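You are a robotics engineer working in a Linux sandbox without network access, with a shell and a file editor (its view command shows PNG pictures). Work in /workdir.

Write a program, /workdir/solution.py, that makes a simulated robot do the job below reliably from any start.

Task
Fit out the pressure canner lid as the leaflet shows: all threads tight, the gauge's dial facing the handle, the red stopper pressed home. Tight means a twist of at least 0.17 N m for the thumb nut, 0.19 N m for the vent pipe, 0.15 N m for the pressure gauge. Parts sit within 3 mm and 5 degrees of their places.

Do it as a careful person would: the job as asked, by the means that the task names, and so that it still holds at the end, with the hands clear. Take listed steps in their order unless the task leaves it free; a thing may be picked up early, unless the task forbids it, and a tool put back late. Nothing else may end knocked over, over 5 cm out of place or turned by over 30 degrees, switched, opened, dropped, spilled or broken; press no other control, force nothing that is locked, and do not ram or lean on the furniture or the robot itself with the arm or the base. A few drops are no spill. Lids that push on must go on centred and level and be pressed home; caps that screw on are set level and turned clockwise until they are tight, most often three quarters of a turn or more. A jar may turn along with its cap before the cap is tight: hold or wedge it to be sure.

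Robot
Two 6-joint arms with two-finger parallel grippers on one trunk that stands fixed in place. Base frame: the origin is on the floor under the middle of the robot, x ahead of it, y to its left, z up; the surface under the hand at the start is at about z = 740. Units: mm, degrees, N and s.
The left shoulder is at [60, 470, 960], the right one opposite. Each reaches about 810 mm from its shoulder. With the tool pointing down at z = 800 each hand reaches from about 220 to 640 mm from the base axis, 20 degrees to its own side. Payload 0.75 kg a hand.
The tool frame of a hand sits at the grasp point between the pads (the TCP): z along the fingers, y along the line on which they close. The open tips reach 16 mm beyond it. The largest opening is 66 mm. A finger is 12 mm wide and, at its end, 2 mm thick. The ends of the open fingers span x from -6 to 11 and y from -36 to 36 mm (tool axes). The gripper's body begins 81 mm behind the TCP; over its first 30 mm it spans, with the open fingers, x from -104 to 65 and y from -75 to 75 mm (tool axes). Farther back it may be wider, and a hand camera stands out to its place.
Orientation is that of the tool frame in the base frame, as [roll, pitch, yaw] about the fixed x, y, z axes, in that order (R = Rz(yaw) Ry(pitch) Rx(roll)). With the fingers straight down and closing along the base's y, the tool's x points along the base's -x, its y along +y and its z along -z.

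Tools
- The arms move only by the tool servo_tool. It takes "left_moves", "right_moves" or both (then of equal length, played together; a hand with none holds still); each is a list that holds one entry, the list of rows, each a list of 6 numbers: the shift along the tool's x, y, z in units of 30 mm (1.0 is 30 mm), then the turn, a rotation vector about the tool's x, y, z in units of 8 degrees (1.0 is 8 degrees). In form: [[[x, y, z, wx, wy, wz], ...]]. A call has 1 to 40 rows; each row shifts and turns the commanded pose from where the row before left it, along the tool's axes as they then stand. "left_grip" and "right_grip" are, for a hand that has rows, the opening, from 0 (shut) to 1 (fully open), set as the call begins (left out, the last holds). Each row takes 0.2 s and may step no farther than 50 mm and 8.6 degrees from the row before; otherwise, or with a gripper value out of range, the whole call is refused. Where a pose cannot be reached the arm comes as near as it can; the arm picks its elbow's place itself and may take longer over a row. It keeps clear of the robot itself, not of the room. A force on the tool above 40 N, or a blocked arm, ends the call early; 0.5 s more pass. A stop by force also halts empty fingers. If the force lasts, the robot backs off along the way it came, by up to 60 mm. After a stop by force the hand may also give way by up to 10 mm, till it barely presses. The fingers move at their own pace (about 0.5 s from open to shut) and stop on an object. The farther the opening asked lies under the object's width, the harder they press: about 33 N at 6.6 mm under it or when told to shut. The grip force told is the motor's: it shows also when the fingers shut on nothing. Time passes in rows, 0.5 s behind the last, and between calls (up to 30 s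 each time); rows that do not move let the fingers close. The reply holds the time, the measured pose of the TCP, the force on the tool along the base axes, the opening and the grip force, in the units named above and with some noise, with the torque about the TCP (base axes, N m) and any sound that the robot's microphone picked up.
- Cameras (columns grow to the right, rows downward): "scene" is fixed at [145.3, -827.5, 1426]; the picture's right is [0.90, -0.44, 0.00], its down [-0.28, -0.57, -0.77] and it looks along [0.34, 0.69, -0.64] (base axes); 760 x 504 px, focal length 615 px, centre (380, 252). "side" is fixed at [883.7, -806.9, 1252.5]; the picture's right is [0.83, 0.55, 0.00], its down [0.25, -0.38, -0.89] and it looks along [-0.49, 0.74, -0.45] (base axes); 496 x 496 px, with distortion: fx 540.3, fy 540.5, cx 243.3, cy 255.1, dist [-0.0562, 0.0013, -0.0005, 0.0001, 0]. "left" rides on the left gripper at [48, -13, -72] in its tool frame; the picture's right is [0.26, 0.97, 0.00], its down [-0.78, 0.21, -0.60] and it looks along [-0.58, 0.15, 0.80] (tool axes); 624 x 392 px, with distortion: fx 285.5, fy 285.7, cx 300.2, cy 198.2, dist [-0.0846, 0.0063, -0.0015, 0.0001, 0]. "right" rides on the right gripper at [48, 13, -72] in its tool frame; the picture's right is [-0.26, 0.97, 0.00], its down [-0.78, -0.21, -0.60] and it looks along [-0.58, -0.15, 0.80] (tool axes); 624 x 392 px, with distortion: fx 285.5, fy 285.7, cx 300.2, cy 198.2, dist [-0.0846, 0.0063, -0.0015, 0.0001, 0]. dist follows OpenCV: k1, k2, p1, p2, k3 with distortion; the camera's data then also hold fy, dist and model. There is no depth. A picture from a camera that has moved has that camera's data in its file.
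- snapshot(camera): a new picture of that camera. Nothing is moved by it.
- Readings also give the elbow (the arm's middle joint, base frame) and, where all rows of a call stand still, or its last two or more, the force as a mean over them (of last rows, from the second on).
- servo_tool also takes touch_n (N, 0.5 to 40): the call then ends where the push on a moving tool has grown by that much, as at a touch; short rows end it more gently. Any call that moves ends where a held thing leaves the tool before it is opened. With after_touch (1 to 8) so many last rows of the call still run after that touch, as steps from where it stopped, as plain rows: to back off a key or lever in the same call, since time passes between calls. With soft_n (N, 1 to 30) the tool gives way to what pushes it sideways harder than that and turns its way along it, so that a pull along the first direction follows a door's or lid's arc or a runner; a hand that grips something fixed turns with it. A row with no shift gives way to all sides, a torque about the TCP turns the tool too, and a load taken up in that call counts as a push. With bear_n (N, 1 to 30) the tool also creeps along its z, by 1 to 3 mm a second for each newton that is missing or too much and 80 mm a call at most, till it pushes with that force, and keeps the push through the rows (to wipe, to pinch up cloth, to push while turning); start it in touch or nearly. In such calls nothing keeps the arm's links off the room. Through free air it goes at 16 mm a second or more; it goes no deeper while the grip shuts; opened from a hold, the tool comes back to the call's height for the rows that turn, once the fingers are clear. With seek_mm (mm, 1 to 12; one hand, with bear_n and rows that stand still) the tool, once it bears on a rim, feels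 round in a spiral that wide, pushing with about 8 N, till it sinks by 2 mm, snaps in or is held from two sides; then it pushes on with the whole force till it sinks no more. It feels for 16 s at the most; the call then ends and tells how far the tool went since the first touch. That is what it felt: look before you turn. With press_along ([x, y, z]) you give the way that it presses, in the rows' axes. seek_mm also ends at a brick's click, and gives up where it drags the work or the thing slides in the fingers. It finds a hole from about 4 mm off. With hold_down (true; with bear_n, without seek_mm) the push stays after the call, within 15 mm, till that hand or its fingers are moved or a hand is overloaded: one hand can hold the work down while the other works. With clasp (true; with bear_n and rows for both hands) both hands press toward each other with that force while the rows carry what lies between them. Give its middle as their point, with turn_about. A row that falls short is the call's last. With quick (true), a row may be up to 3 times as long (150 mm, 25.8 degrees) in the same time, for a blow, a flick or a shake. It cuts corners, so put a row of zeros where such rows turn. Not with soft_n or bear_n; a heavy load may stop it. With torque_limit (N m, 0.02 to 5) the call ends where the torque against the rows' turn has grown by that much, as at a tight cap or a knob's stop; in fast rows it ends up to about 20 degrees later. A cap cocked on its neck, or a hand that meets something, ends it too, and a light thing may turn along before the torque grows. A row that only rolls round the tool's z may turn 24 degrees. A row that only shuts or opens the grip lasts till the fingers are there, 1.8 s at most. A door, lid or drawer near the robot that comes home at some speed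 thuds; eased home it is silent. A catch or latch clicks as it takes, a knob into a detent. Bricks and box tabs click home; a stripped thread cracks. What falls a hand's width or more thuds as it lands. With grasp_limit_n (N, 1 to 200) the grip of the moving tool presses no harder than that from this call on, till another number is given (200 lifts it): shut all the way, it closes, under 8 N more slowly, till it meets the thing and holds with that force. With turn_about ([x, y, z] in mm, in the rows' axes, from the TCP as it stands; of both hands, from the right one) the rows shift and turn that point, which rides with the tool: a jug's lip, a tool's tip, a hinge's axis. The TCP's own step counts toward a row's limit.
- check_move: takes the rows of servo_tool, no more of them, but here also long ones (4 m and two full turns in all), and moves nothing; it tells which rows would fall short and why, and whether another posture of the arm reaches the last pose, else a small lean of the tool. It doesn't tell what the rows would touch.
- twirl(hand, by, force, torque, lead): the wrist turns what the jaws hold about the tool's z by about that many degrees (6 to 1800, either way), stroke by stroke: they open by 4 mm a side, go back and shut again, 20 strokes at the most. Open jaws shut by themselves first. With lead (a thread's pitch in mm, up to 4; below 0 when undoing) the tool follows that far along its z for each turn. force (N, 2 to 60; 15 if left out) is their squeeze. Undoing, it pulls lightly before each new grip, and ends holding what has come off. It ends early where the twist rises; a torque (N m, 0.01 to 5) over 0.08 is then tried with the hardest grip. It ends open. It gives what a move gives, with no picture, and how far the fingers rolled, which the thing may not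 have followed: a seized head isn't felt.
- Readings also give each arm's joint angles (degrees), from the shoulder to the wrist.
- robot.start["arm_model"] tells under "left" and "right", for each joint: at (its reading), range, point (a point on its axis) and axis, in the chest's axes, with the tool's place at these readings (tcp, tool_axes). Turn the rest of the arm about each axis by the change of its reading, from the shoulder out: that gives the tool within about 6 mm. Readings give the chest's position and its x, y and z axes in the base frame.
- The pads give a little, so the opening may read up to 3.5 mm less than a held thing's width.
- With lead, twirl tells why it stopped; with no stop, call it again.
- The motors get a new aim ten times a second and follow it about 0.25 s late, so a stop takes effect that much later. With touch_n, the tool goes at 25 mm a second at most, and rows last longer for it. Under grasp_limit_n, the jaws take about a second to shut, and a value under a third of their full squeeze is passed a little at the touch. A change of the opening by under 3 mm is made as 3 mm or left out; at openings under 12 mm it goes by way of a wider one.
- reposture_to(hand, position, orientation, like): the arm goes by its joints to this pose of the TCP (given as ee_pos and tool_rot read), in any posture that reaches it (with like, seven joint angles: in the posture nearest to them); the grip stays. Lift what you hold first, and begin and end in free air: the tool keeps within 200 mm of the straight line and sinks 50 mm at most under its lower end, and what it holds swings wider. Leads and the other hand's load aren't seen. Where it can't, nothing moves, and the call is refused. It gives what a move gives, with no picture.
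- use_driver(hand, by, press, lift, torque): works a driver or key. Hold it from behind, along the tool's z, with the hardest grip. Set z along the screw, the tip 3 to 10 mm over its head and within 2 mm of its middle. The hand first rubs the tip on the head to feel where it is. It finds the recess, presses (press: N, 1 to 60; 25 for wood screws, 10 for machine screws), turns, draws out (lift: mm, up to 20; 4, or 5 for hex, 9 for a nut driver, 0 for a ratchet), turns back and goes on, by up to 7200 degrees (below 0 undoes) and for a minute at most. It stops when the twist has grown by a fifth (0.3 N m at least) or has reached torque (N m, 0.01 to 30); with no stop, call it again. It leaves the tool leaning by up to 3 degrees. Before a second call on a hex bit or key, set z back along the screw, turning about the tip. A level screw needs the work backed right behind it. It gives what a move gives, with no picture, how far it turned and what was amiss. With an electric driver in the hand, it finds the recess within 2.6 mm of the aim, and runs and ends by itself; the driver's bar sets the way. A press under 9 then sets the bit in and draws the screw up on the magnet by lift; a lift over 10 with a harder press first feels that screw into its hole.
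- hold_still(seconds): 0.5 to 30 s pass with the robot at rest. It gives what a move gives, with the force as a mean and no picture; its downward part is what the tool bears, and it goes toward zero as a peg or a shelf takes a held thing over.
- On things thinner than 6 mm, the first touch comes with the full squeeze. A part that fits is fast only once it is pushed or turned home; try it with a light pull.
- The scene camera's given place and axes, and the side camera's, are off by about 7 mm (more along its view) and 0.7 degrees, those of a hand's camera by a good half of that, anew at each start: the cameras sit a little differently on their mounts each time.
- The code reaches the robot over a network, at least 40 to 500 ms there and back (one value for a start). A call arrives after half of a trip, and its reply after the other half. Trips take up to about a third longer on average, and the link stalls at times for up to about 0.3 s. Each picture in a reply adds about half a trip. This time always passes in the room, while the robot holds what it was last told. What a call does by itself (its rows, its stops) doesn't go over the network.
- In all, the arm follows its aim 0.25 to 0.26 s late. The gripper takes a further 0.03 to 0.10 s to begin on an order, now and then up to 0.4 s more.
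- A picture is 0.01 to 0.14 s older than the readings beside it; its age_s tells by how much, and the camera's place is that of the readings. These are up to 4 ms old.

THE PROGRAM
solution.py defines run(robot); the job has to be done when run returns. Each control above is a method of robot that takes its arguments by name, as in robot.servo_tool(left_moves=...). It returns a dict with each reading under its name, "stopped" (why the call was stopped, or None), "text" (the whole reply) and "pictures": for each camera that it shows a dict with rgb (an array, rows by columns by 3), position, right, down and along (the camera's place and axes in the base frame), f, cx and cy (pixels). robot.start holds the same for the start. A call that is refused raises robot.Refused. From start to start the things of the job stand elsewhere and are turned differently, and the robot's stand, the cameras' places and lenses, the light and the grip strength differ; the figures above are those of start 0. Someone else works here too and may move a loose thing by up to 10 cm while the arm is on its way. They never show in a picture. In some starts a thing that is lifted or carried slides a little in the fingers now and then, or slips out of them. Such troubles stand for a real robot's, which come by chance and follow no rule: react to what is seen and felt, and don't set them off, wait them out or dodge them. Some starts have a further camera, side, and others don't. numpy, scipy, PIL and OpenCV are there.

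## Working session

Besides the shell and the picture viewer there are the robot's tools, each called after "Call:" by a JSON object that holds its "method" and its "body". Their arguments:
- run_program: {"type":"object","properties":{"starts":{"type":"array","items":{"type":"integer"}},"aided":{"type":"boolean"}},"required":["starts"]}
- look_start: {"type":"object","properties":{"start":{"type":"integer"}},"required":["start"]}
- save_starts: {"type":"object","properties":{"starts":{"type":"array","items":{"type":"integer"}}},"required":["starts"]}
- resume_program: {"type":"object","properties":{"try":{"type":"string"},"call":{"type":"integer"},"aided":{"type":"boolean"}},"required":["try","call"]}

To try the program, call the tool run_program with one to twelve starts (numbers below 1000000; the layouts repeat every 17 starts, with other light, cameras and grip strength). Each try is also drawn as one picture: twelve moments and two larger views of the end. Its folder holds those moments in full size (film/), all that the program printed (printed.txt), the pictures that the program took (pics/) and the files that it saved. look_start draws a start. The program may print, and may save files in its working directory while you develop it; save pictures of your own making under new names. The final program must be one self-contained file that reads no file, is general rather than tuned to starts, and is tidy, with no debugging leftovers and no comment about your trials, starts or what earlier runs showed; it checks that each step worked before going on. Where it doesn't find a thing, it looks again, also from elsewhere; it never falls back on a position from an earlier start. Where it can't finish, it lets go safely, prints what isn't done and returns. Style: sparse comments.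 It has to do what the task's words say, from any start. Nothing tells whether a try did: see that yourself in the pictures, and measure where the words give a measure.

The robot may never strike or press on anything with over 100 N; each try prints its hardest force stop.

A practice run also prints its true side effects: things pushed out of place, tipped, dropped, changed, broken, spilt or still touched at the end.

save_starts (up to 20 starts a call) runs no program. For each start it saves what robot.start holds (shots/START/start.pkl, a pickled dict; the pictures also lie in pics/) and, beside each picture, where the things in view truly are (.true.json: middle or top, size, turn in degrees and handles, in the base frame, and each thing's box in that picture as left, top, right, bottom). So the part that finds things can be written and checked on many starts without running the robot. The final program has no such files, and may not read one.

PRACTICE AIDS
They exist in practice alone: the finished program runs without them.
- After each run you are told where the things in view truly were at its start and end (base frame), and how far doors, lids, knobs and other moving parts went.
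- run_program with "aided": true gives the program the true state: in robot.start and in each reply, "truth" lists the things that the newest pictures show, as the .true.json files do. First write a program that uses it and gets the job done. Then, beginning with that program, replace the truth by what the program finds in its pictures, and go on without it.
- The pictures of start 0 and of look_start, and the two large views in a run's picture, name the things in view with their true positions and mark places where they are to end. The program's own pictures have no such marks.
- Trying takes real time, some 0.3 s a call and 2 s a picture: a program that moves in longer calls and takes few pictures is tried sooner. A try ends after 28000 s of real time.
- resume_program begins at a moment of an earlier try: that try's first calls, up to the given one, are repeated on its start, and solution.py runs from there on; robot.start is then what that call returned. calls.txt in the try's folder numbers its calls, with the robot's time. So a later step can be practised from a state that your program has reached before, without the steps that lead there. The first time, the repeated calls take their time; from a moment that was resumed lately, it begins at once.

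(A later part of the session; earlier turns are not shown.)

```bash
cd /workdir && cat src/f_finder.py src/g_scene.py
```

```text
# ---------------------------------------------------------------- finding things

# Middle and spread of each tone: logarithms of red over green, blue over green and brightness, against a middle grey.
TONES = {'table': ((-0.125, -0.02, -0.1), (0.045, 0.05, 0.35)), 'board': ((0.11, -0.25, 0), (0.08, 0.1, 0.3)),
         'steel': ((0.015, -0.015, 0.05), (0.04, 0.06, 0.35)), 'dark': ((0.02, -0.04, -1.15), (0.1, 0.11, 0.3)),
         'brass': ((0.23, -1.07, -0.45), (0.14, 0.32, 0.6)), 'blue': ((-0.55, 0.31, -0.25), (0.15, 0.1, 0.5)),
         'red': ((1.2, -0.17, -0.7), (0.3, 0.16, 0.5))}
TONE = {name: k for k, name in enumerate(TONES)}
SLANTS = 8
CORNER, EXTENT, CELL = np.array([150.0, -720.0]), (720, 1440), 3
GRID = np.dstack(np.mgrid[:EXTENT[0]:CELL, :EXTENT[1]:CELL]) + CORNER


def level(z):
    return np.dstack([GRID, np.broadcast_to(z, GRID.shape[:2])])


def log_colour(rgb):
    red, green, blue = np.moveaxis(np.log(rgb.astype(np.float32) + 4), -1, 0)
    return np.stack([red - green, blue - green, (red + green + blue) / 3], -1)


def seen_from_above(view, points):
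    pixels, offset = view.project(points), view.eye - points
    return pixels, view.shows(pixels) & (offset[..., 2] > 0.45 * np.linalg.norm(offset, axis=-1))


def middle_grey(views):
    """How a camera renders the lid's grey, which is the commonest hue beside that of the table."""
    colours = []
    for view in views:
        pixels, seen = seen_from_above(view, level(TABLE_Z)[50:200:3, ::3])
        colours.append(log_colour(sample(view.rgb, pixels))[seen])
    colours = np.vstack(colours)
    counts, reds, blues = np.histogram2d(colours[:, 0], colours[:, 1], 80, [(-0.4, 0.4)] * 2)
    pairs = ndimage.gaussian_filter(counts, 1) * (1 + np.roll(ndimage.gaussian_filter(counts, 3), (12, 2), (0, 1)))
    row, column = np.unravel_index(pairs.argmax(), counts.shape)
    return np.array([reds[row] + 0.005, blues[column] + 0.005, np.median(colours[:, 2])])


def layers(view):
    """Per pixel, from 0 to 255: how likely each tone is, then how clear an edge of each slant is."""
    if view.layers is None:
        colour = log_colour(cv2.GaussianBlur(view.rgb, (0, 0), 0.7)) - view.model.grey
        odds = np.array([np.exp(-0.5 * (((colour - middle) / spread) ** 2).sum(2)) for middle, spread in np.float32([*TONES.values()])])
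        edges = []
        for x, y, _ in np.float32([bearing(180 * k / SLANTS) for k in range(SLANTS)]):
            across, along = view.slope_y * x - view.slope_x * y, view.slope_x * x + view.slope_y * y
            energy = (across ** 2 - 3 * along ** 2).sum(2).clip(0)
            edges.append(cv2.GaussianBlur(energy / (energy + 50), (0, 0), 0.8))
        view.layers = np.uint8(255 * np.concatenate([odds / (odds.sum(0) + 0.01), edges]) * (view.clear > 0))
    return view.layers


def votes(views, z):
    """How much of each tone, and lastly of edges, the views show over each place at these heights."""
    points = level(z)
    total, count = np.zeros((len(TONES) + SLANTS, *GRID.shape[:2]), np.float32), np.zeros(GRID.shape[:2])
    for view in views:
        pixels, seen = seen_from_above(view, points)
        column, row = np.rint(pixels[seen]).astype(int).T
        total[:, seen] += layers(view)[:, row, column]
        count += seen
    return np.concatenate([total[:len(TONES)], total[None, len(TONES):].sum(1)]) / (255 * np.maximum(count, 2))


def disc(radius):
    span = np.arange(-int(radius) - 1, int(radius) + 2)
    return np.float32(np.hypot(span[:, None], span) <= radius)


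def oblong(length, width, turn, span):
    ticks = steps(span, CELL)
    along, across = np.moveaxis(np.dstack(np.meshgrid(ticks, ticks, indexing='ij')) @ rot(turn * EZ)[:2, :2], -1, 0)
    return np.float32((np.abs(along) < length / 2) & (np.abs(across) < width / 2))


def stand_out(image, inner, outer, rest):
    """The mean of an image over one mask, plus that of another image over the rim that a wider mask adds."""
    rim = outer - np.pad(inner, (len(outer) - len(inner)) // 2)
    return cv2.filter2D(np.float32(image), -1, inner / inner.sum()) + cv2.filter2D(np.float32(rest), -1, rim / rim.sum())


def match(shape, place, view, shifts=np.zeros((1, 3))):
    """How well a view shows the shape's edges and tones, for each shift of its pose."""
    eye = apply(inverse(place), view.eye)
    points, tangents, outward, owner = outline(shape, eye)
    some = np.flatnonzero(view.shows(view.project(apply(place, points))))
    if len(some) < 8:
        return np.zeros(len(shifts))
    trust = min(1, len(some) / min(60, 0.8 * len(points)))
    some = some[np.linspace(0, len(some) - 1, min(len(some), 70)).astype(int)]
    pixels, along, out = (view.project(apply(place, points[some] + 0.1 * step)) for step in (0, tangents[some], outward[some]))
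    along = unit(along - pixels)
    normals = along[:, ::-1] * [1, -1]
    normals *= np.sign((normals * (out - pixels)).sum(1, keepdims=True))
    slant = np.rint(np.arctan2(along[:, 1], along[:, 0]) * SLANTS / np.pi).astype(int) % SLANTS
    tone = np.array([TONE.get(solid.tone, -1) for solid in shape])[owner[some]]
    beyond = 2 * (points + outward)[some] - eye
    rim = np.flatnonzero((tone >= 0) & outward[some].any(1) & ~np.any([solid.hides(eye, beyond) for solid in shape], 0))
    layer = np.r_[len(TONES) + slant, tone[rim], tone[rim]]
    weight = np.r_[np.full(len(some), 1 / len(some)), np.repeat([0.5, -0.5], len(rim)) / max(len(rim), 8)]
    at = np.vstack([pixels, (pixels - 2 * normals)[rim], (pixels + 2.5 * normals)[rim]])
    points = apply(place, points[np.r_[some, some[rim], some[rim]]])
    slopes = np.float32([(view.project(points + step) - view.project(points - step)) / 2 for step in np.eye(3)])
    column, row = (np.rint(np.float32(shifts) @ slopes[..., k] + np.float32(at[:, k])).astype(np.int32).clip(0, size - 1)
                   for k, size in enumerate(view.shape[::-1]))
    cells = (np.int32(layer) * view.shape[0] + row) * view.shape[1] + column
    return layers(view).take(cells) @ np.float32(trust * weight / 255)


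def steps(reach, step):
    return np.arange(-(reach // step), reach // step + 1) * step


def lattice(*axes):
    return np.stack(np.meshgrid(*axes, indexing='ij'), -1).reshape(-1, len(axes))


def grain(views, point):
    """The step of a search that the nearest view calls for."""
    return np.clip(min(norm(view.eye - point) for view in views) / 110, 1, 2)


def best_views(views, point, count=5):
    around = point + 14 * np.array([0 * EX, EX, -EX, EY, -EY])
    views = [v for v in views if v.eye[2] > point[2] + 30 and v.shows(v.project(around)).mean() > 0.7]
    return sorted(views, key=lambda v: norm(v.eye - point) ** 2 / (v.eye[2] - point[2]))[:count]


def search(shape, places, views, reach, rise, tipping=0.3, tries=3):
    """The pose near one of the places that fits the views best, and its score (about 1 for a clear find)."""
    if not views:
        return places[0], 0.0
    step = grain(views, apply(places[0], edge_points(shape[:1]).mean(0)))
    shifts = lattice(steps(reach, step), steps(reach, step), steps(rise, 1.5 * step))
    scores = np.array([sum(match(shape, place, view, shifts) for view in views) for place in places])
    found = []
    for k in np.argsort(-scores.max(1))[:tries]:
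        start = shifted(places[k], shifts[scores[k].argmax()])
        place, share, _ = fit(shape, start, views, (4, 4, 4, tipping, tipping, 10), REACHES[2 * (tipping < 1):])
        found.append((place, share / 2 + np.mean([match(shape, place, view) for view in views])))
    return max(found, key=lambda f: f[1])


def lightness(view, place, points):
    return log_colour(sample(view.rgb, view.project(apply(place, points))))[:, 2]


def faces(view, place, point, normal):
    """How squarely a view sees a face."""
    point = apply(place, point)
    return max(0.0, unit(view.eye - point) @ place[:3, :3] @ normal - 0.3) * view.shows(view.project(point))


def printed(view, place, side):
    """From -1 to 1: whether a view shows fine dark print on a flat side of the gauge."""
    points = lattice([11.3 * side], steps(16, 1), steps(16, 1)) + DIAL
    shade = lightness(view, place, points).reshape(33, 33)
    seen = view.shows(view.project(apply(place, points)))
    ink = (ndimage.median_filter(shade, 7) - shade).ravel()
    return np.clip(ink[seen].mean() / 0.012 - 1, -1, 1) if seen.mean() > 0.5 else 0.0


def right_way_round(kind, place, views, margin=0.0):
    """Settles what the outline leaves open: the end of a nut that has the hole, the side of a gauge that has the dial."""
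    ring = np.array([bearing(angle) for angle in range(0, 360, 20)])
    if kind is NUT:
        other = place @ kind.flip
        doubt = [sum(faces(v, p, 0 * EZ, -EZ) * (lightness(v, p, 1.8 * ring).mean() - np.median(lightness(v, p, 7 * ring)) + 0.35)
                     for v in views) for p in (place, other)]
        return other if doubt[1] < doubt[0] else place
    if kind is GAUGE:
        doubt = sum(side * faces(v, place, DIAL, side * EX) * printed(v, place, side) for v in views for side in (1, -1))
        return place @ spun(180.0 * (doubt > margin))
    if kind in (WASHER, RING) and tilt(place) > 90:
        return place @ kind.flip
    return place


def search_part(kind, point, ground, views, anyhow=False):
    """Tries a part in its attitudes on the ground, with its mark near a point. Leaning has to fit clearly better."""
    def places(attitudes):
        return [pose(np.r_[point - (r @ kind.mark)[:2], ground - (kind.points @ r[2]).min()], r) for r in attitudes]

    views, reach = best_views(views, np.r_[point, ground + 12]), 8 if kind.patch > 7 else 6
    place, score = max((search(kind.shape, places(kind.attitudes([rest])), views, reach, 9, 0.1) for rest in kind.rests),
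                       key=lambda f: f[1])
    if kind is HANDLE:
        place, score = search(kind.shape, [place @ pose(y * EY) for y in steps(42, 14)], views, reach, 3, 0.1)
    other, rival = search(kind.shape, [place] + places(kind.attitudes(kind.leans)), views, reach, 9, 10, 4)
    if anyhow and max(score, rival) < kind.sure:
        attitudes = kind.attitudes(range(18, 180, 18), (0,) if kind.round else range(0, 180, 20), 2.5)
        other, rival = search(kind.shape, [other] + [shifted(p, 6 * EZ) for p in places(attitudes)], views[:3], reach, 12, 10, 12)
    if rival > score + 0.04:
        place, score = other, rival
    return right_way_round(kind, place, views), score


def fit_lid(shape, place, views, point, reach, turn):
    """The lid's pose near an earlier one, most exact at one of its points, and the share of its fittings that were seen."""
    fittings, point, step = shape[len(LID_BODY):], apply(place, point), grain(views, apply(place, point))
    shifts = lattice(steps(reach, step), steps(reach, step), [0])
    places = np.array([turned(place, angle * EZ, point) for angle in steps(turn, 1.5 * step)])
    scores = np.array([sum(2 * match(fittings, p, view, shifts) + match(LID_BODY, p, view, shifts) for view in views) for p in places])
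    found = []
    for start in [place] + [shifted(places[k], shifts[scores[k].argmax()]) for k in np.argsort(-scores.max(1))[:3]]:
        seen, share, _ = fit(shape, start, views, (4, 4, 1.5, 0.3, 0.3, 2.5), (4, 3, 2, 2, 1.5))
        found.append((seen, (share + fit(fittings, seen, views, np.full(6, 0.01), (1.5,))[1]) / 2))
    seen, share = max(found, key=lambda f: f[1])
    return shifted(upright(seen), apply(seen - upright(seen), apply(inverse(place), point))), share


def find_lid(views, ground, shape):
    steel, table = ground[TONE['steel']], ground[TONE['table']] + ground[TONE['board']]
    score = stand_out(steel, disc(125 / CELL), disc(160 / CELL), table)
    centre = np.r_[GRID[np.unravel_index(score.argmax(), score.shape)], TABLE_Z]
    views = best_views(views, centre + LID_TOP * EZ, 8)
    if not views:
        raise Trouble('the lid is not in view')
    centre = fit(LID_BODY, pose(centre), views, (15, 15, 3, 0.3, 0.3, 0.01), (16, 12, 8, 6, 4, 3, 2))[0][:3, 3]
    place, share = fit_lid(shape, pose(centre), views, LID_TOP * EZ, 2, 180)
    note('find lid', share)
    if share < 0.4:
        raise Trouble('the lid is not recognised')
    return fit(shape, place, views, (3, 3, 3, 0.05, 0.05, 2), (3, 2, 2, 1.5))[0]


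def find_boards(views, ground):
    headings, boards = np.arange(-90, 90, 3.0), []
    scores = np.array([stand_out(ground[TONE['board']], oblong(300, 220, turn, 216), oblong(340, 260, turn, 216),
                                 ground[TONE['table']]) for turn in headings])
    while scores.max() > 1.1:
        turn, *cell = np.unravel_index(scores.argmax(), scores.shape)
        centre = np.r_[GRID[tuple(cell)], BOARD_Z]
        scores[:, np.linalg.norm(GRID - centre[:2], axis=2) < 200] = 0
        boards.append(fit(BOARD, pose(centre) @ spun(headings[turn]), best_views(views, centre, 8), (6, 6, 3, 0.4, 0.4, 3))[0])
    return boards


def patches(kind, ground, views, free):
    """Places, the likeliest first, where the views agree on a patch of the kind's tone."""
    scores = []
    for rise in {round((attitude @ kind.mark)[2] - (kind.points @ attitude[2]).min(), -1) for attitude in kind.attitudes(kind.rests)}:
        tones = votes(views, ground + rise + 2)
        image = (tones[TONE[kind.tone]] + 0.5 * tones[-1] * (kind is PIPE)) * free
        if kind is HANDLE:
            scores += [stand_out(image, oblong(138, 20, turn, 99), oblong(170, 50, turn, 99), -image) for turn in range(0, 180, 6)]
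        else:
            scores.append(ndimage.gaussian_filter(image, kind.patch / CELL) - ndimage.gaussian_filter(image, 2 * kind.patch / CELL))
    best = np.max(scores, 0) * free
    peaks = np.argwhere((best == ndimage.maximum_filter(best, 7)) & (best > 0.015))
    return sorted(map(tuple, peaks), key=lambda cell: -best[cell])


# ---------------------------------------------------------------- what lies where

class Part:
    """One part: where it is, the arm that holds it, and its pose in that hand or on the lid."""

    def __init__(self, kind):
        self.kind, self.place, self.on_lid = kind, None, None
        self.arm = self.in_hand = self.hand = self.down = None
        self.tries, self.to_go = 0, 0.0  # tries at putting it on; degrees until its thread should be tight

    @property
    def middle(self):
        return apply(self.place, self.kind.middle)


def raised(heights, shape):
    """A height map of 1 mm cells with these solids on it."""
    heights = heights.copy()
    for solid in shape:
        low, high = (np.clip(c - CORNER, 0, EXTENT).astype(int)
                     for c in (solid.corners[:, :2].min(0), solid.corners[:, :2].max(0) + 2))
        window = np.s_[low[0]:high[0], low[1]:high[1]]
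        heights[window] = np.maximum(heights[window], solid.top(*(np.mgrid[window] + CORNER[:, None, None])))
    return heights


def look_up(image, points):
    cells = np.rint(points[..., :2] - CORNER).astype(int).clip(0, np.array(EXTENT) - 1)
    return image[cells[..., 0], cells[..., 1]]


class Scene:
    """The table, the boards, the lid and the parts."""

    def __init__(self):
        self.parts = [Part(kind) for kind in KINDS for _ in range(kind.count)]
        self.lid = self.table = self.floor = None
        self.ground = np.full(EXTENT, TABLE_Z + 120, np.float32)

    def place_lid(self, place):
        self.lid = place
        for part in self.parts:
            if part.on_lid is not None:
                part.place = place @ part.on_lid

    def over_lid(self, place):
        return self.lid is not None and place is not None and norm((place - self.lid)[:2, 3]) < LID_RADIUS

    def lid_shape(self, without=None):
        """The lid with what is on it, in its own frame."""
        return LID + [solid for part in self.parts if part.on_lid is not None and part is not without
                      for solid in moved(part.kind.shape, part.on_lid)]

    def loose_shape(self, without=None):
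        return [solid for part in self.parts if part.place is not None and part.on_lid is None and not part.arm
                and part is not without for solid in moved(part.kind.shape, part.place)]

    def heights(self, without=None):
        if self.lid is None:
            return self.ground
        return raised(self.ground, moved(self.lid_shape(without), self.lid) + self.loose_shape(without))

    def read(self, views):
        """Finds everything that is neither held nor fitted in a set of views."""
        tones = votes(views, BOARD_Z - 2)
        self.place_lid(find_lid(views, tones, self.lid_shape()))
        boards = find_boards(views, tones) if self.table is None else []
        if self.table is None:
            self.map_ground(tones, boards)
        for part in self.parts:
            if part.on_lid is None and not part.arm:
                part.place = None
        for kind in KINDS:
            self.find(kind, views)
        for board in boards:
            self.add_fixtures(board, tones)

    def bare(self):
        """The heights of what a part may lie on."""
        return raised(self.floor, moved(LID_BODY, self.lid))

    def map_ground(self, tones, boards):
        """The bare table, and the heights of what else stands on it: the white leaflet counts as a ramp."""
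        level_z = np.mean([self.lid[2, 3]] + [board[2, 3] + TABLE_Z - BOARD_Z for board in boards])
        self.floor = raised(np.full(EXTENT, level_z, np.float32), [s for board in boards for s in moved(BOARD, board)])
        covered = self.bare()[::CELL, ::CELL] > level_z + 1
        known = ndimage.binary_opening((tones[TONE['table']] > 0.45) | ndimage.binary_dilation(covered, iterations=3), disc(3))
        known = ndimage.binary_propagation(covered, mask=known)
        hull = cv2.fillConvexPoly(np.zeros(known.shape, np.uint8), cv2.convexHull(np.argwhere(known)[:, ::-1].astype(np.int32)), 1)
        strange = ndimage.binary_opening(~known & (np.maximum.accumulate(known, 0) > 0), disc(12))
        white = strange & (ndimage.uniform_filter(tones[TONE['steel']], 9) > 0.4)
        white = ndimage.binary_opening(white, disc(12))
        run = np.cumsum(strange & (np.maximum.accumulate(white, 0) > 0), 0) * CELL
        extra = np.maximum(1.45 * run + 15 * (run > 0), 65 * strange)
        self.ground = self.floor + np.kron(extra, np.ones((CELL, CELL))).astype(np.float32)
        self.table = (hull > 0) & ~strange

    def add_fixtures(self, board, tones):
        washers = np.array([p.place[:3, 3] for p in self.parts if p.kind is WASHER and p.place is not None] + [0 * EZ])
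        ways = [board, board @ spun(180.0)]
        racks = [way for way in ways if np.linalg.norm(apply(way, WASHER_STANDS)[:, None] - washers, axis=2).min() < 6]
        plain = np.kron(tones[TONE['board']], np.ones((CELL, CELL)))
        pegs = min((moved(PEG, way) for way in ways), key=lambda peg: look_up(plain, edge_points(peg)).mean())
        self.ground = raised(self.ground, moved(WASHER_RACK, racks[0]) if racks else pegs)

    def find(self, kind, views, near=None):
        """Looks for the missing parts of a kind, anywhere or only near a point."""
        missing = [part for part in self.parts if part.kind is kind and part.place is None]
        if not missing:
            return
        ground, others = self.bare()[::CELL, ::CELL], moved(self.lid_shape()[len(LID_BODY):], self.lid) + self.loose_shape()
        free = ndimage.binary_dilation(self.table, iterations=12) & (raised(0 * self.ground, others)[::CELL, ::CELL] == 0)
        cells = [cell for cell in patches(kind, ground, views, free) if near is None or norm(GRID[cell] - near[:2]) < 150]
        finds = []
        for rank, cell in enumerate(cells[:14 if kind is PIPE else 6]):
            place, score = search_part(kind, GRID[cell], ground[cell], views, near is not None and rank < 2)
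            if score > 0.85 * kind.sure and gap(others, apply(place, [kind.middle, kind.mark])) > 0:
                finds.append((score, place))
            finds = [f for f in finds if not any(g[0] > f[0] and norm(apply(f[1] - g[1], kind.middle)) < 16 for g in finds)]
            if sum(score > kind.sure for score, _ in finds) >= len(missing):
                break
        for part, (score, place) in zip(missing, sorted(finds, key=lambda f: -f[0])):
            part.place = place
            note('found', kind.name, score, part.middle, tilt(place))
```

```bash
cd /workdir && cat src/h_plan.py src/i_bench.py
```

```text
# ---------------------------------------------------------------- choosing grasps

PAD = 1.5
BODY = [block((-108, 70), (-80, 80), (-115, -76), spacing=14), block((32, 66), (-30, 30), (-80, -57), spacing=10),
        rod(50, -250, -115, sides=8, spacing=30)]
PALM = np.array(list(itertools.product(range(-95, 60, 15), range(-60, 61, 15), [-76])))
PASSING, SET_DOWN = 6.0, 5.0


@functools.lru_cache(None)
class Hand:
    """The room that a hand takes while it opens from a width."""

    def __init__(self, width):
        self.width, self.opening = width, min(width + 12, FULL_OPENING)
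        self.shape = fingers(width, self.opening - width) + BODY
        self.points = np.vstack([edge_points(self.shape), PALM])

    def gap_to(self, other, tools):
        """The gap to another hand, for each of its poses in this hand's frame."""
        return np.minimum(gap(self.shape, apply(tools, other.points[::2])), gap(other.shape, apply(inverse(tools), self.points[::2])))


class Relief:
    """Tells how much room there is over a height map."""

    def __init__(self, heights):
        self.tight, self.loose = (cv2.dilate(np.float32(heights), np.uint8(disc(r))) for r in (1.5, 5.5))
        self.wide = cv2.dilate(self.loose, np.ones((21, 21), np.uint8))

    def room(self, tools, points, margin='loose'):
        points = apply(tools, points)
        return (points[..., 2] - look_up(getattr(self, margin), points)).min(-1)

    def cost(self, tools, points):
        tight, loose = self.room(tools, points, 'tight'), self.room(tools, points)
        return np.where(tight < -0.7, np.inf, 0.5 * (2 - tight).clip(0) + 0.2 * (1 - loose).clip(0, 10))


class Grasp:
    """A way to hold a part, but for the spins that leave the part the same."""

    def __init__(self, hold, rank, side, lean, shallow):
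        self.middle, closing, width = hold
        depth = (4.5, 10.5)[shallow] if width > 50 else (10.5, 13.5)[shallow]
        self.tool = pose(self.middle, pointing_down(heading(closing) - side, lean)) @ pose([-PAD, 0, -depth])
        self.hand, self.side, self.lean, self.screws = Hand(width), side, abs(lean), rank == 0 and lean == 0
        self.cost = 0.3 * rank + 0.9 * shallow


@functools.lru_cache(None)
def grasps(kind):
    every = [Grasp(hold, rank, side, lean, shallow) for rank, hold in enumerate(kind.holds)
             for side in ((90, -90) if kind is GAUGE else (90,)) for lean in range(-180, 180, 15) for shallow in (0, 1)]
    return [g for g in every if gap(Hand(g.hand.width + 2).shape, apply(inverse(g.tool), kind.points)) > -0.3]


def passing_costs(kind, tool, hand):
    """For a hand that holds a part at this tool pose: the cost of each grasp of the other hand, and its pose."""
    quarters = kind.spins[::6] if kind.round else kind.spins
    if kind.round:
        quarters = spun(heading(tool[:3, 1]) - 90) @ quarters
    costs, poses = [], []
    for grasp in grasps(kind):
        tools, cost = quarters @ grasp.tool, np.full(len(quarters), np.inf)
        apart = tools[:, :3, 2] @ tool[:3, 2] < 0.3
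        if apart.any():
            room = hand.gap_to(grasp.hand, inverse(tool) @ tools[apart])
            cost[apart] = np.where(room < 1.5, np.inf, PASSING + grasp.cost + 8 / room.clip(1, 12))
        costs.append(cost.min())
        poses.append(tools[cost.argmin()])
    return np.array(costs), poses


@functools.lru_cache(None)
def passing_table(kind):
    return np.array([passing_costs(kind, grasp.tool, grasp.hand)[0] for grasp in grasps(kind)])


def passed_on(kind, costs, times, crossing):
    """The least cost of each grasp of each arm, where the part may be taken anew so many times: from the other hand
    or, a nut, after it has been stood on something; `crossing` is the added cost of a spot that both arms reach."""
    stands = np.array([0 if kind is NUT and grasp.lean <= 45 else np.inf for grasp in grasps(kind)])
    for _ in range(times):
        costs = {arm: np.min([own, (passing_table(kind) + other).min(1),
                              SET_DOWN + stands + min((own + stands).min(), (other + stands).min() + crossing)], 0)
                 for (arm, own), other in zip(costs.items(), reversed(costs.values()))}
    return costs


def reach_costs(arm, tools):
    """What speaks against each pose: lean, and the joints' ends, there and a little higher."""
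    lean = np.degrees(np.arccos((-tools[..., 2, 2]).clip(-1, 1)))
    cost, some = np.full(lean.shape, np.inf), lean < 58
    if some.any():
        cost[some] = 2 * (arm.model.strain(tools[some]) + arm.model.strain(shifted(tools[some], 40 * EZ))) + (lean[some] / 30) ** 2
    return cost


def pose_costs(arm, tools, hand, relief):
    """The same, with the things in the way."""
    cost = reach_costs(arm, tools)
    some = np.isfinite(cost)
    if some.any():
        cost[some] += relief.cost(tools[some], hand.points)
    return cost


def stroke_costs(arm, tools):
    """What speaks against poses that leave the wrist little room to start a thread."""
    return (-30 - arm.side * arm.chain.solve(tools)[..., 5]).clip(0) / 12


def goal_costs(arm, tools, hand, relief, threaded):
    return pose_costs(arm, tools, hand, relief) + threaded * stroke_costs(arm, tools)


def overhead_costs(arm, points):
    """The cost of bringing a hand straight down on each point."""
    return reach_costs(arm, pose(points)[:, None] @ spun(np.arange(0.0, 360, 60)) @ pose(rotation=pointing_down(0))).min(1)


def level_frame(kind, place):
    """The pose of a part, a round one spun so that its y axis is level."""
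    return pose(place[:3, 3], frame_along(place[:3, 2], EZ if tilt(place) % 180 > 3 else EX)) if kind.round else place


def pick_options(arm, part, relief):
    """For each grasp: its least cost, and the tool's pose. The handle may be taken a little askew."""
    place, costs, poses = level_frame(part.kind, part.place), [], []
    banks = np.array([0, 6, -6, 12, -12, 17, -17] if part.kind is HANDLE else [0])
    for grasp in grasps(part.kind):
        askew = pose(grasp.middle, rot(np.outer(banks, EY))) @ pose(-np.array(grasp.middle))
        tools = place @ part.kind.spins[:, None] @ askew @ grasp.tool
        cost = pose_costs(arm, tools, grasp.hand, relief) + grasp.cost + np.abs(banks) / 3
        costs.append(cost.min())
        poses.append(tools.reshape(-1, 4, 4)[cost.argmin()])
    return np.array(costs), poses


def delivery_costs(arms, kind, goals, threaded, relief):
    """For each grasp of each arm, the cost of bringing a part to the best of its goals."""
    return {arm: np.array([goal_costs(arm, goals @ g.tool, g.hand, relief, threaded).min() if g.screws or not threaded
                           else np.inf for g in grasps(kind)]) for arm in arms}


def meeting(part, taker, taken, hands, lid, relief):
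    """The pose of a held part at which the other arm can best take it; `taken` is that tool's pose on the part."""
    giver, given = part.arm, inverse(part.in_hand)
    turns = np.array(list(itertools.product((0, -25, 25), (0, -25, 25), range(0, 360, 20))), float)
    ways = (rot(turns[:, :1] * EZ) @ rot(turns[:, 1:2] * EX) @ frame_along(giver.side * EY) @ rot(turns[:, 2:] * EZ)
            @ frame_along(taken[:3, 2] - given[:3, 2]).T)
    spots = np.array([[max(lid[0, 3] + ahead, 380), lid[1, 3] / 2, z] for ahead in (0, -50) for z in (860, 890, 920, 950, 990)])
    places = (pose(spots[:, None], ways) @ pose(-part.kind.middle)).reshape(-1, 4, 4)
    cost = places[:, 2, 3] / 60 + 2 * (places @ taken @ taker.model.mount())[:, 2, 2].clip(-0.3)
    for arm, grip, hand in zip((giver, taker), (given, taken), hands):
        for back in (0, 90):
            tools = places @ grip @ pose(-back * EZ)
            cost += 2 * arm.model.strain(tools)
            some = np.isfinite(cost)
            cost[some] += np.where(relief.room(tools[some], hand.points[::3]) < 20, np.inf, 0)
    return places[cost.argmin()] if np.isfinite(cost.min()) else None


def viewpoint(arms, point, relief, earlier, far=False):
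    """An arm and a tool pose from which to see a point well, and from another side than the earlier views."""
    turns = np.array([pointing_down(facing, lean) for facing in range(0, 360, 20) for lean in (0, 18, 36)])
    spots = np.array([[-8, 0, 60], [-25, 0, 90], [-70, 0, 110], [-130, 0, 150]])[2 * far:]
    tools = (pose(point, turns)[:, None] @ pose(-spots)).reshape(-1, 4, 4)
    costs, clear = [], np.clip((look_up(relief.loose, point) - point[2]) / 0.7, 28, 70)
    for arm in arms:
        sight = (tools @ arm.model.mount())[:, :3, 3] - point
        line = point + unit(sight)[:, None] * np.arange(clear, 130, 3)[:, None]
        cost = (2 * arm.model.strain(tools) + np.linalg.norm(sight, axis=1) / 40 + 8 * np.abs(unit(sight)[:, 2] - 0.78)
                + np.abs(arm.chain.solve(tools) - arm.q).max(1) / 150 + 5 * (line[..., 2] < look_up(relief.loose, line)).any(1))
        for view in earlier:
            alike = unit(sight) @ unit(view.eye - point)
            cost += 12 * (alike - 0.6).clip(0) + 6 * (alike > 0.97) + 1.5 * (view.model is not arm.model)
        costs.append(np.where(relief.room(tools, Hand(FULL_OPENING).points[::2]) < 15, np.inf, cost))
    if not np.isfinite(np.min(costs)):
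        raise Trouble('no camera can get a look there')
    which, best = np.unravel_index(np.argmin(costs), np.shape(costs))
    return arms[which], tools[best]


# ---------------------------------------------------------------- getting about, and looking

PARK = (250, 450, 1030, 0, 0, 0)
# x, y, z, facing, lean and bank of the left hand; the right hand's are their mirror images.
SURVEY = [(340, 420, 970, -30, -10, -25), (380, 410, 990, -90, -25, -5), (420, 460, 980, -90, -5, -5),
          (520, 280, 980, -60, -30, 25), (490, 230, 950, -80, -15, 15), (450, 10, 930, -80, 35, -10),
          (260, 0, 970, -100, -15, 0), (380, 0, 1010, 30, -30, -25), (450, 160, 990, 50, -30, -10),
          (430, 330, 1010, 50, -25, -25), (250, 100, 980, -20, -5, -5), (230, 80, 960, 20, 35, -25)]


def mirrored(arm, x, y, z, facing, lean, bank):
    return pose([x, y * arm.side, z], rot(facing * arm.side * EZ) @ rot(bank * arm.side * EX) @ pointing_down(0, lean))


def back(distance):
    return pose(-distance * EZ)


def hide(view, shape, place):
    """Leaves out of a view what a shape covers."""
    view.clear, view.layers = view.clear & ~paint(view, shape, place, 4), None


class Bench:
    """Both arms in the scene."""

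    def __init__(self, robot):
        self.arms, self.scene = [Arm(robot, hand) for hand in HANDS], Scene()
        self.last_looks, self.poor_views, self.lid_in_doubt = [], [], False

    def other(self, arm):
        return self.arms[arm is self.arms[0]]

    def held(self, arm):
        return next((part for part in self.scene.parts if part.arm is arm), None)

    def relief(self, without=None):
        return Relief(self.scene.heights(without))

    def travel(self, arm, goal, opening=None, together=False):
        """Goes to a pose by the joints, as low as things and the other hand allow."""
        other, part, relief = self.other(arm), self.held(arm), self.relief()
        if not together:
            self.park(other)
        hand, end, ways = Hand(round(min(opening or arm.opening, 54))), arm.model.motor_angles(goal), []
        points = hand.points[::2] if part is None else np.vstack([hand.points[::2], apply(part.in_hand, part.kind.points)])
        for height in (0, 810, 840, 870, 900, 940, 990, 1060):
            corners = [arm.q, arm.lifted(arm.q, height), arm.lifted(end, height), end]
            legs = [(a, b) for a, b in zip(corners, corners[1:]) if np.any(a != b)]
            tools = np.array([arm.tool] + [arm.model.tool(q) for a, b in legs for q in arm.sweep(b, 15, a)])
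            near, far = relief.room(tools, points), relief.room(tools, points, 'wide')
            gone, left = (np.linalg.norm(tools[:, :2, 3] - tools[k, :2, 3], axis=1) for k in (0, -1))
            room = np.where(np.minimum(gone, left) > 30, far - 14, near - np.minimum(np.where(gone < left, near[0], near[-1]) - 3, 10))
            room = np.minimum(room, off_plank(tools) + 3)
            if not other.parked:
                apart = Hand(round(min(other.opening, 54))).gap_to(hand, inverse(other.tool) @ tools)
                room = np.minimum(room, apart - min(apart[0], apart[-1], 40) + 5)
            ways.append((room.min(), legs))
            if room.min() > 0:
                break
        room, legs = max(ways, key=lambda way: way[0])
        note('travel' if room > 0 else 'TIGHT WAY', arm.hand, height, room, goal[:3, 3], end)
        arm.parked = False
        arm.follow([q for a, b in legs for q in arm.sweep(b, 35, a) + [b]], opening, anchor=True)

    def park(self, arm):
        if not arm.parked:
            self.travel(arm, mirrored(arm, *PARK), together=True)
            arm.parked = True

    def lift(self, arm):
        """Raises a hand with what it holds, straight up as far as a stud may reach."""
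        up = list(arm.line(shifted(arm.tool, (55 if self.scene.over_lid(arm.tool) else 25) * EZ), 7))
        arm.follow(up + arm.sweep(arm.lifted(up[-1], arm.model.tool(up[-1])[2, 3] + 20), 12, up[-1]), free=False, rest=1)

    def look(self, arm):
        view = arm.look()
        mask_fingers(view, 5)
        return view

    def look_round(self):
        """Views of the whole table from both hands."""
        views = []
        for arm in self.arms:
            for place in SURVEY:
                self.travel(arm, mirrored(arm, *place), None if self.held(arm) else FULL_OPENING)
                views.append(self.look(arm))
                views[-1].reading = np.array(arm.reply[arm.hand + '_ee_pos'])
                if self.held(arm):
                    hide(views[-1], self.held(arm).kind.shape, arm.tool @ self.held(arm).in_hand)
        self.park(self.arms[1])
        return views

    def calibrate(self, views):
        for arm in self.arms:
            own = [view for view in views if view.model is arm.model]
            arm.model.camera_offset = np.mean([view.given[:3, 3] - view.reading for view in own], 0)
        for view in views:
            view.update()
        points, seen = feature_tracks(views, [cv2.erode(view.clear, np.uint8(disc(7))) > 0 for view in views])
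        if len(points) < 60:
            raise Trouble('the cameras see too little to be calibrated')
        misses = adjust(views, points, seen)
        note('calibrated', len(points), np.median(misses), (misses < 1.2).mean())
        if np.median(misses) > 1:
            raise Trouble('the views do not agree')
        for arm in self.arms:
            arm.model.grey = middle_grey([view for view in views if view.model is arm.model])

    def close_looks(self, point, earlier=()):
        """Two more views of a point, from other sides than earlier ones and those that led to trouble."""
        views, relief = list(earlier), self.relief()
        for _ in range(2):
            arm, tool = viewpoint([a for a in self.arms if not self.held(a)], point, relief, views + self.poor_views[-3:])
            self.travel(arm, tool, FULL_OPENING)
            views.append(self.look(arm))
        self.last_looks = views[-2:]
        return views

    def locate(self, part):
        """Sees closely how a loose part lies. Where it is not as last seen, looks around there, then everywhere."""
        scene, kind = self.scene, part.kind
        for attempt in range(5):
            if part.place is None:
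                scene.read(self.look_round())
                if part.place is None:
                    continue
            last, mark = part.middle, apply(part.place, kind.mark)
            views = self.close_looks(last)
            known = search(kind.shape, [part.place], views, 4, 3, 5)
            place, score = search_part(kind, mark[:2], look_up(scene.bare(), mark), views, known[1] < kind.sure)
            note('locate', kind.name, known[1], score, apply(known[0] - part.place, kind.middle), tilt(part.place), tilt(known[0]), tilt(place))
            if known[1] > score - 0.03:
                place, score = right_way_round(kind, known[0], views), known[1]
            part.place = place if score > 0.85 * kind.sure else None
            if part.place is not None:
                return views
            if attempt < 3:
                self.look_near(part, last, views)
        raise Trouble('the %s is not to be found' % kind.name)

    def look_near(self, part, point, views=()):
        """Looks for a lost part around a point."""
        views, relief = list(views), self.relief()
        for turn in (0, 90, 180, 270):
            spot = np.r_[point[:2], BOARD_Z] + 45 * bearing(turn)
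            arm, tool = viewpoint([a for a in self.arms if not self.held(a)], spot, relief, views[-1:], far=True)
            self.travel(arm, tool, FULL_OPENING)
            views.append(self.look(arm))
        self.scene.find(part.kind, views, point)

    def sight_lid(self, views, point, without=None):
        """Tells whether the lid is found in views, near where it was."""
        scene, shape = self.scene, self.scene.lid_shape(without)
        place, share = fit_lid(shape, scene.lid, views, point, 7, 5)
        if share < 0.58:
            wide = fit_lid(shape, scene.lid, views, point, 28, 30)[0]
            place, share = max((place, share), fit_lid(shape, wide, views, point, 4, 5), key=lambda f: f[1])
        note('lid', share, apply(place - scene.lid, point), turn_between(place, scene.lid))
        if share > 0.45:
            scene.place_lid(place)
        return share > 0.45

    def confirm_lid(self, views, point, doubtful=None):
        """The lid must be seen in views, with or else without a doubtful part on it."""
        if not (self.sight_lid(views, point) or doubtful and self.sight_lid(views, point, doubtful)):
            self.lid_in_doubt = True
            raise Trouble('the lid is not seen where it was')

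    def find_lid(self):
        views = []
        for _ in range(2):
            views = self.close_looks(apply(self.scene.lid, LID_TOP * EZ), views)
            if self.sight_lid(views, LID_TOP * EZ):
                break
        else:
            self.scene.read(self.look_round())
        self.lid_in_doubt = False

    def check_hold(self, part, fresh=False):
        """Sees how a part sits in the fingers: just taken it may lie a little aside, later it may have slid down or swung.
        Returns the view, with the part left out."""
        arm, kind = part.arm, part.kind
        if abs(arm.opening - part.hand.width) > 6:
            raise Trouble('the %s has slipped out' % kind.name)
        view = self.look(arm)
        pad, down = view.tool @ pose([PAD, 0, 11]), -view.tool[2, :3]
        way = cross(EY, apply(inverse(pad), view.eye)) if fresh else down + part.down
        axes = pad[:3, :3] @ rot(heading(way[::-2]) * EY)
        on_pad, shifts = inverse(pad) @ view.tool @ part.in_hand, np.outer(steps(3 if fresh else 9, 1), axes[:, 2])
        turns = [(0.03, [bank, 0, 0]) for bank in ((0, -6, 6, -12, 12, -17, 17) if kind is HANDLE else (0,))]
        turns += [(0.12 + abs(swing) / 600, [0, swing, 0]) for swing in (-8, 8, -16, 16, -26, 26)]
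        shape, starts, found = moved(kind.shape, on_pad), [(0.0, pad)], []
        for margin, turn in turns:
            start = pad @ pose(rotation=rot(turn))
            starts.append((margin, shifted(start, shifts[match(shape, start, view, shifts).argmax()])))
        for margin, start in starts:
            place, share, _ = fit(shape, start, [view], (0.15, 0.6, 2, 1.5, 2 if fresh else 0.7, 1.5), REACHES[2:], axes)
            found.append((share / 2 + match(shape, place, view)[0] - margin, place))
        score, place = max(found, key=lambda f: f[0])
        note('hold', kind.name, 'fresh' * fresh, score, apply(inverse(view.tool) @ place @ on_pad, kind.middle), (inverse(pad) @ place)[:3, 3], rotvec((inverse(pad) @ place)[:3, :3]), arm.opening)
        if score > 0.4:
            part.in_hand = inverse(view.tool) @ place @ on_pad
        part.place, part.down = view.tool @ part.in_hand, down
        keep(view, kind.shape, part.place)
        hide(view, kind.shape, part.place)
        return view
```

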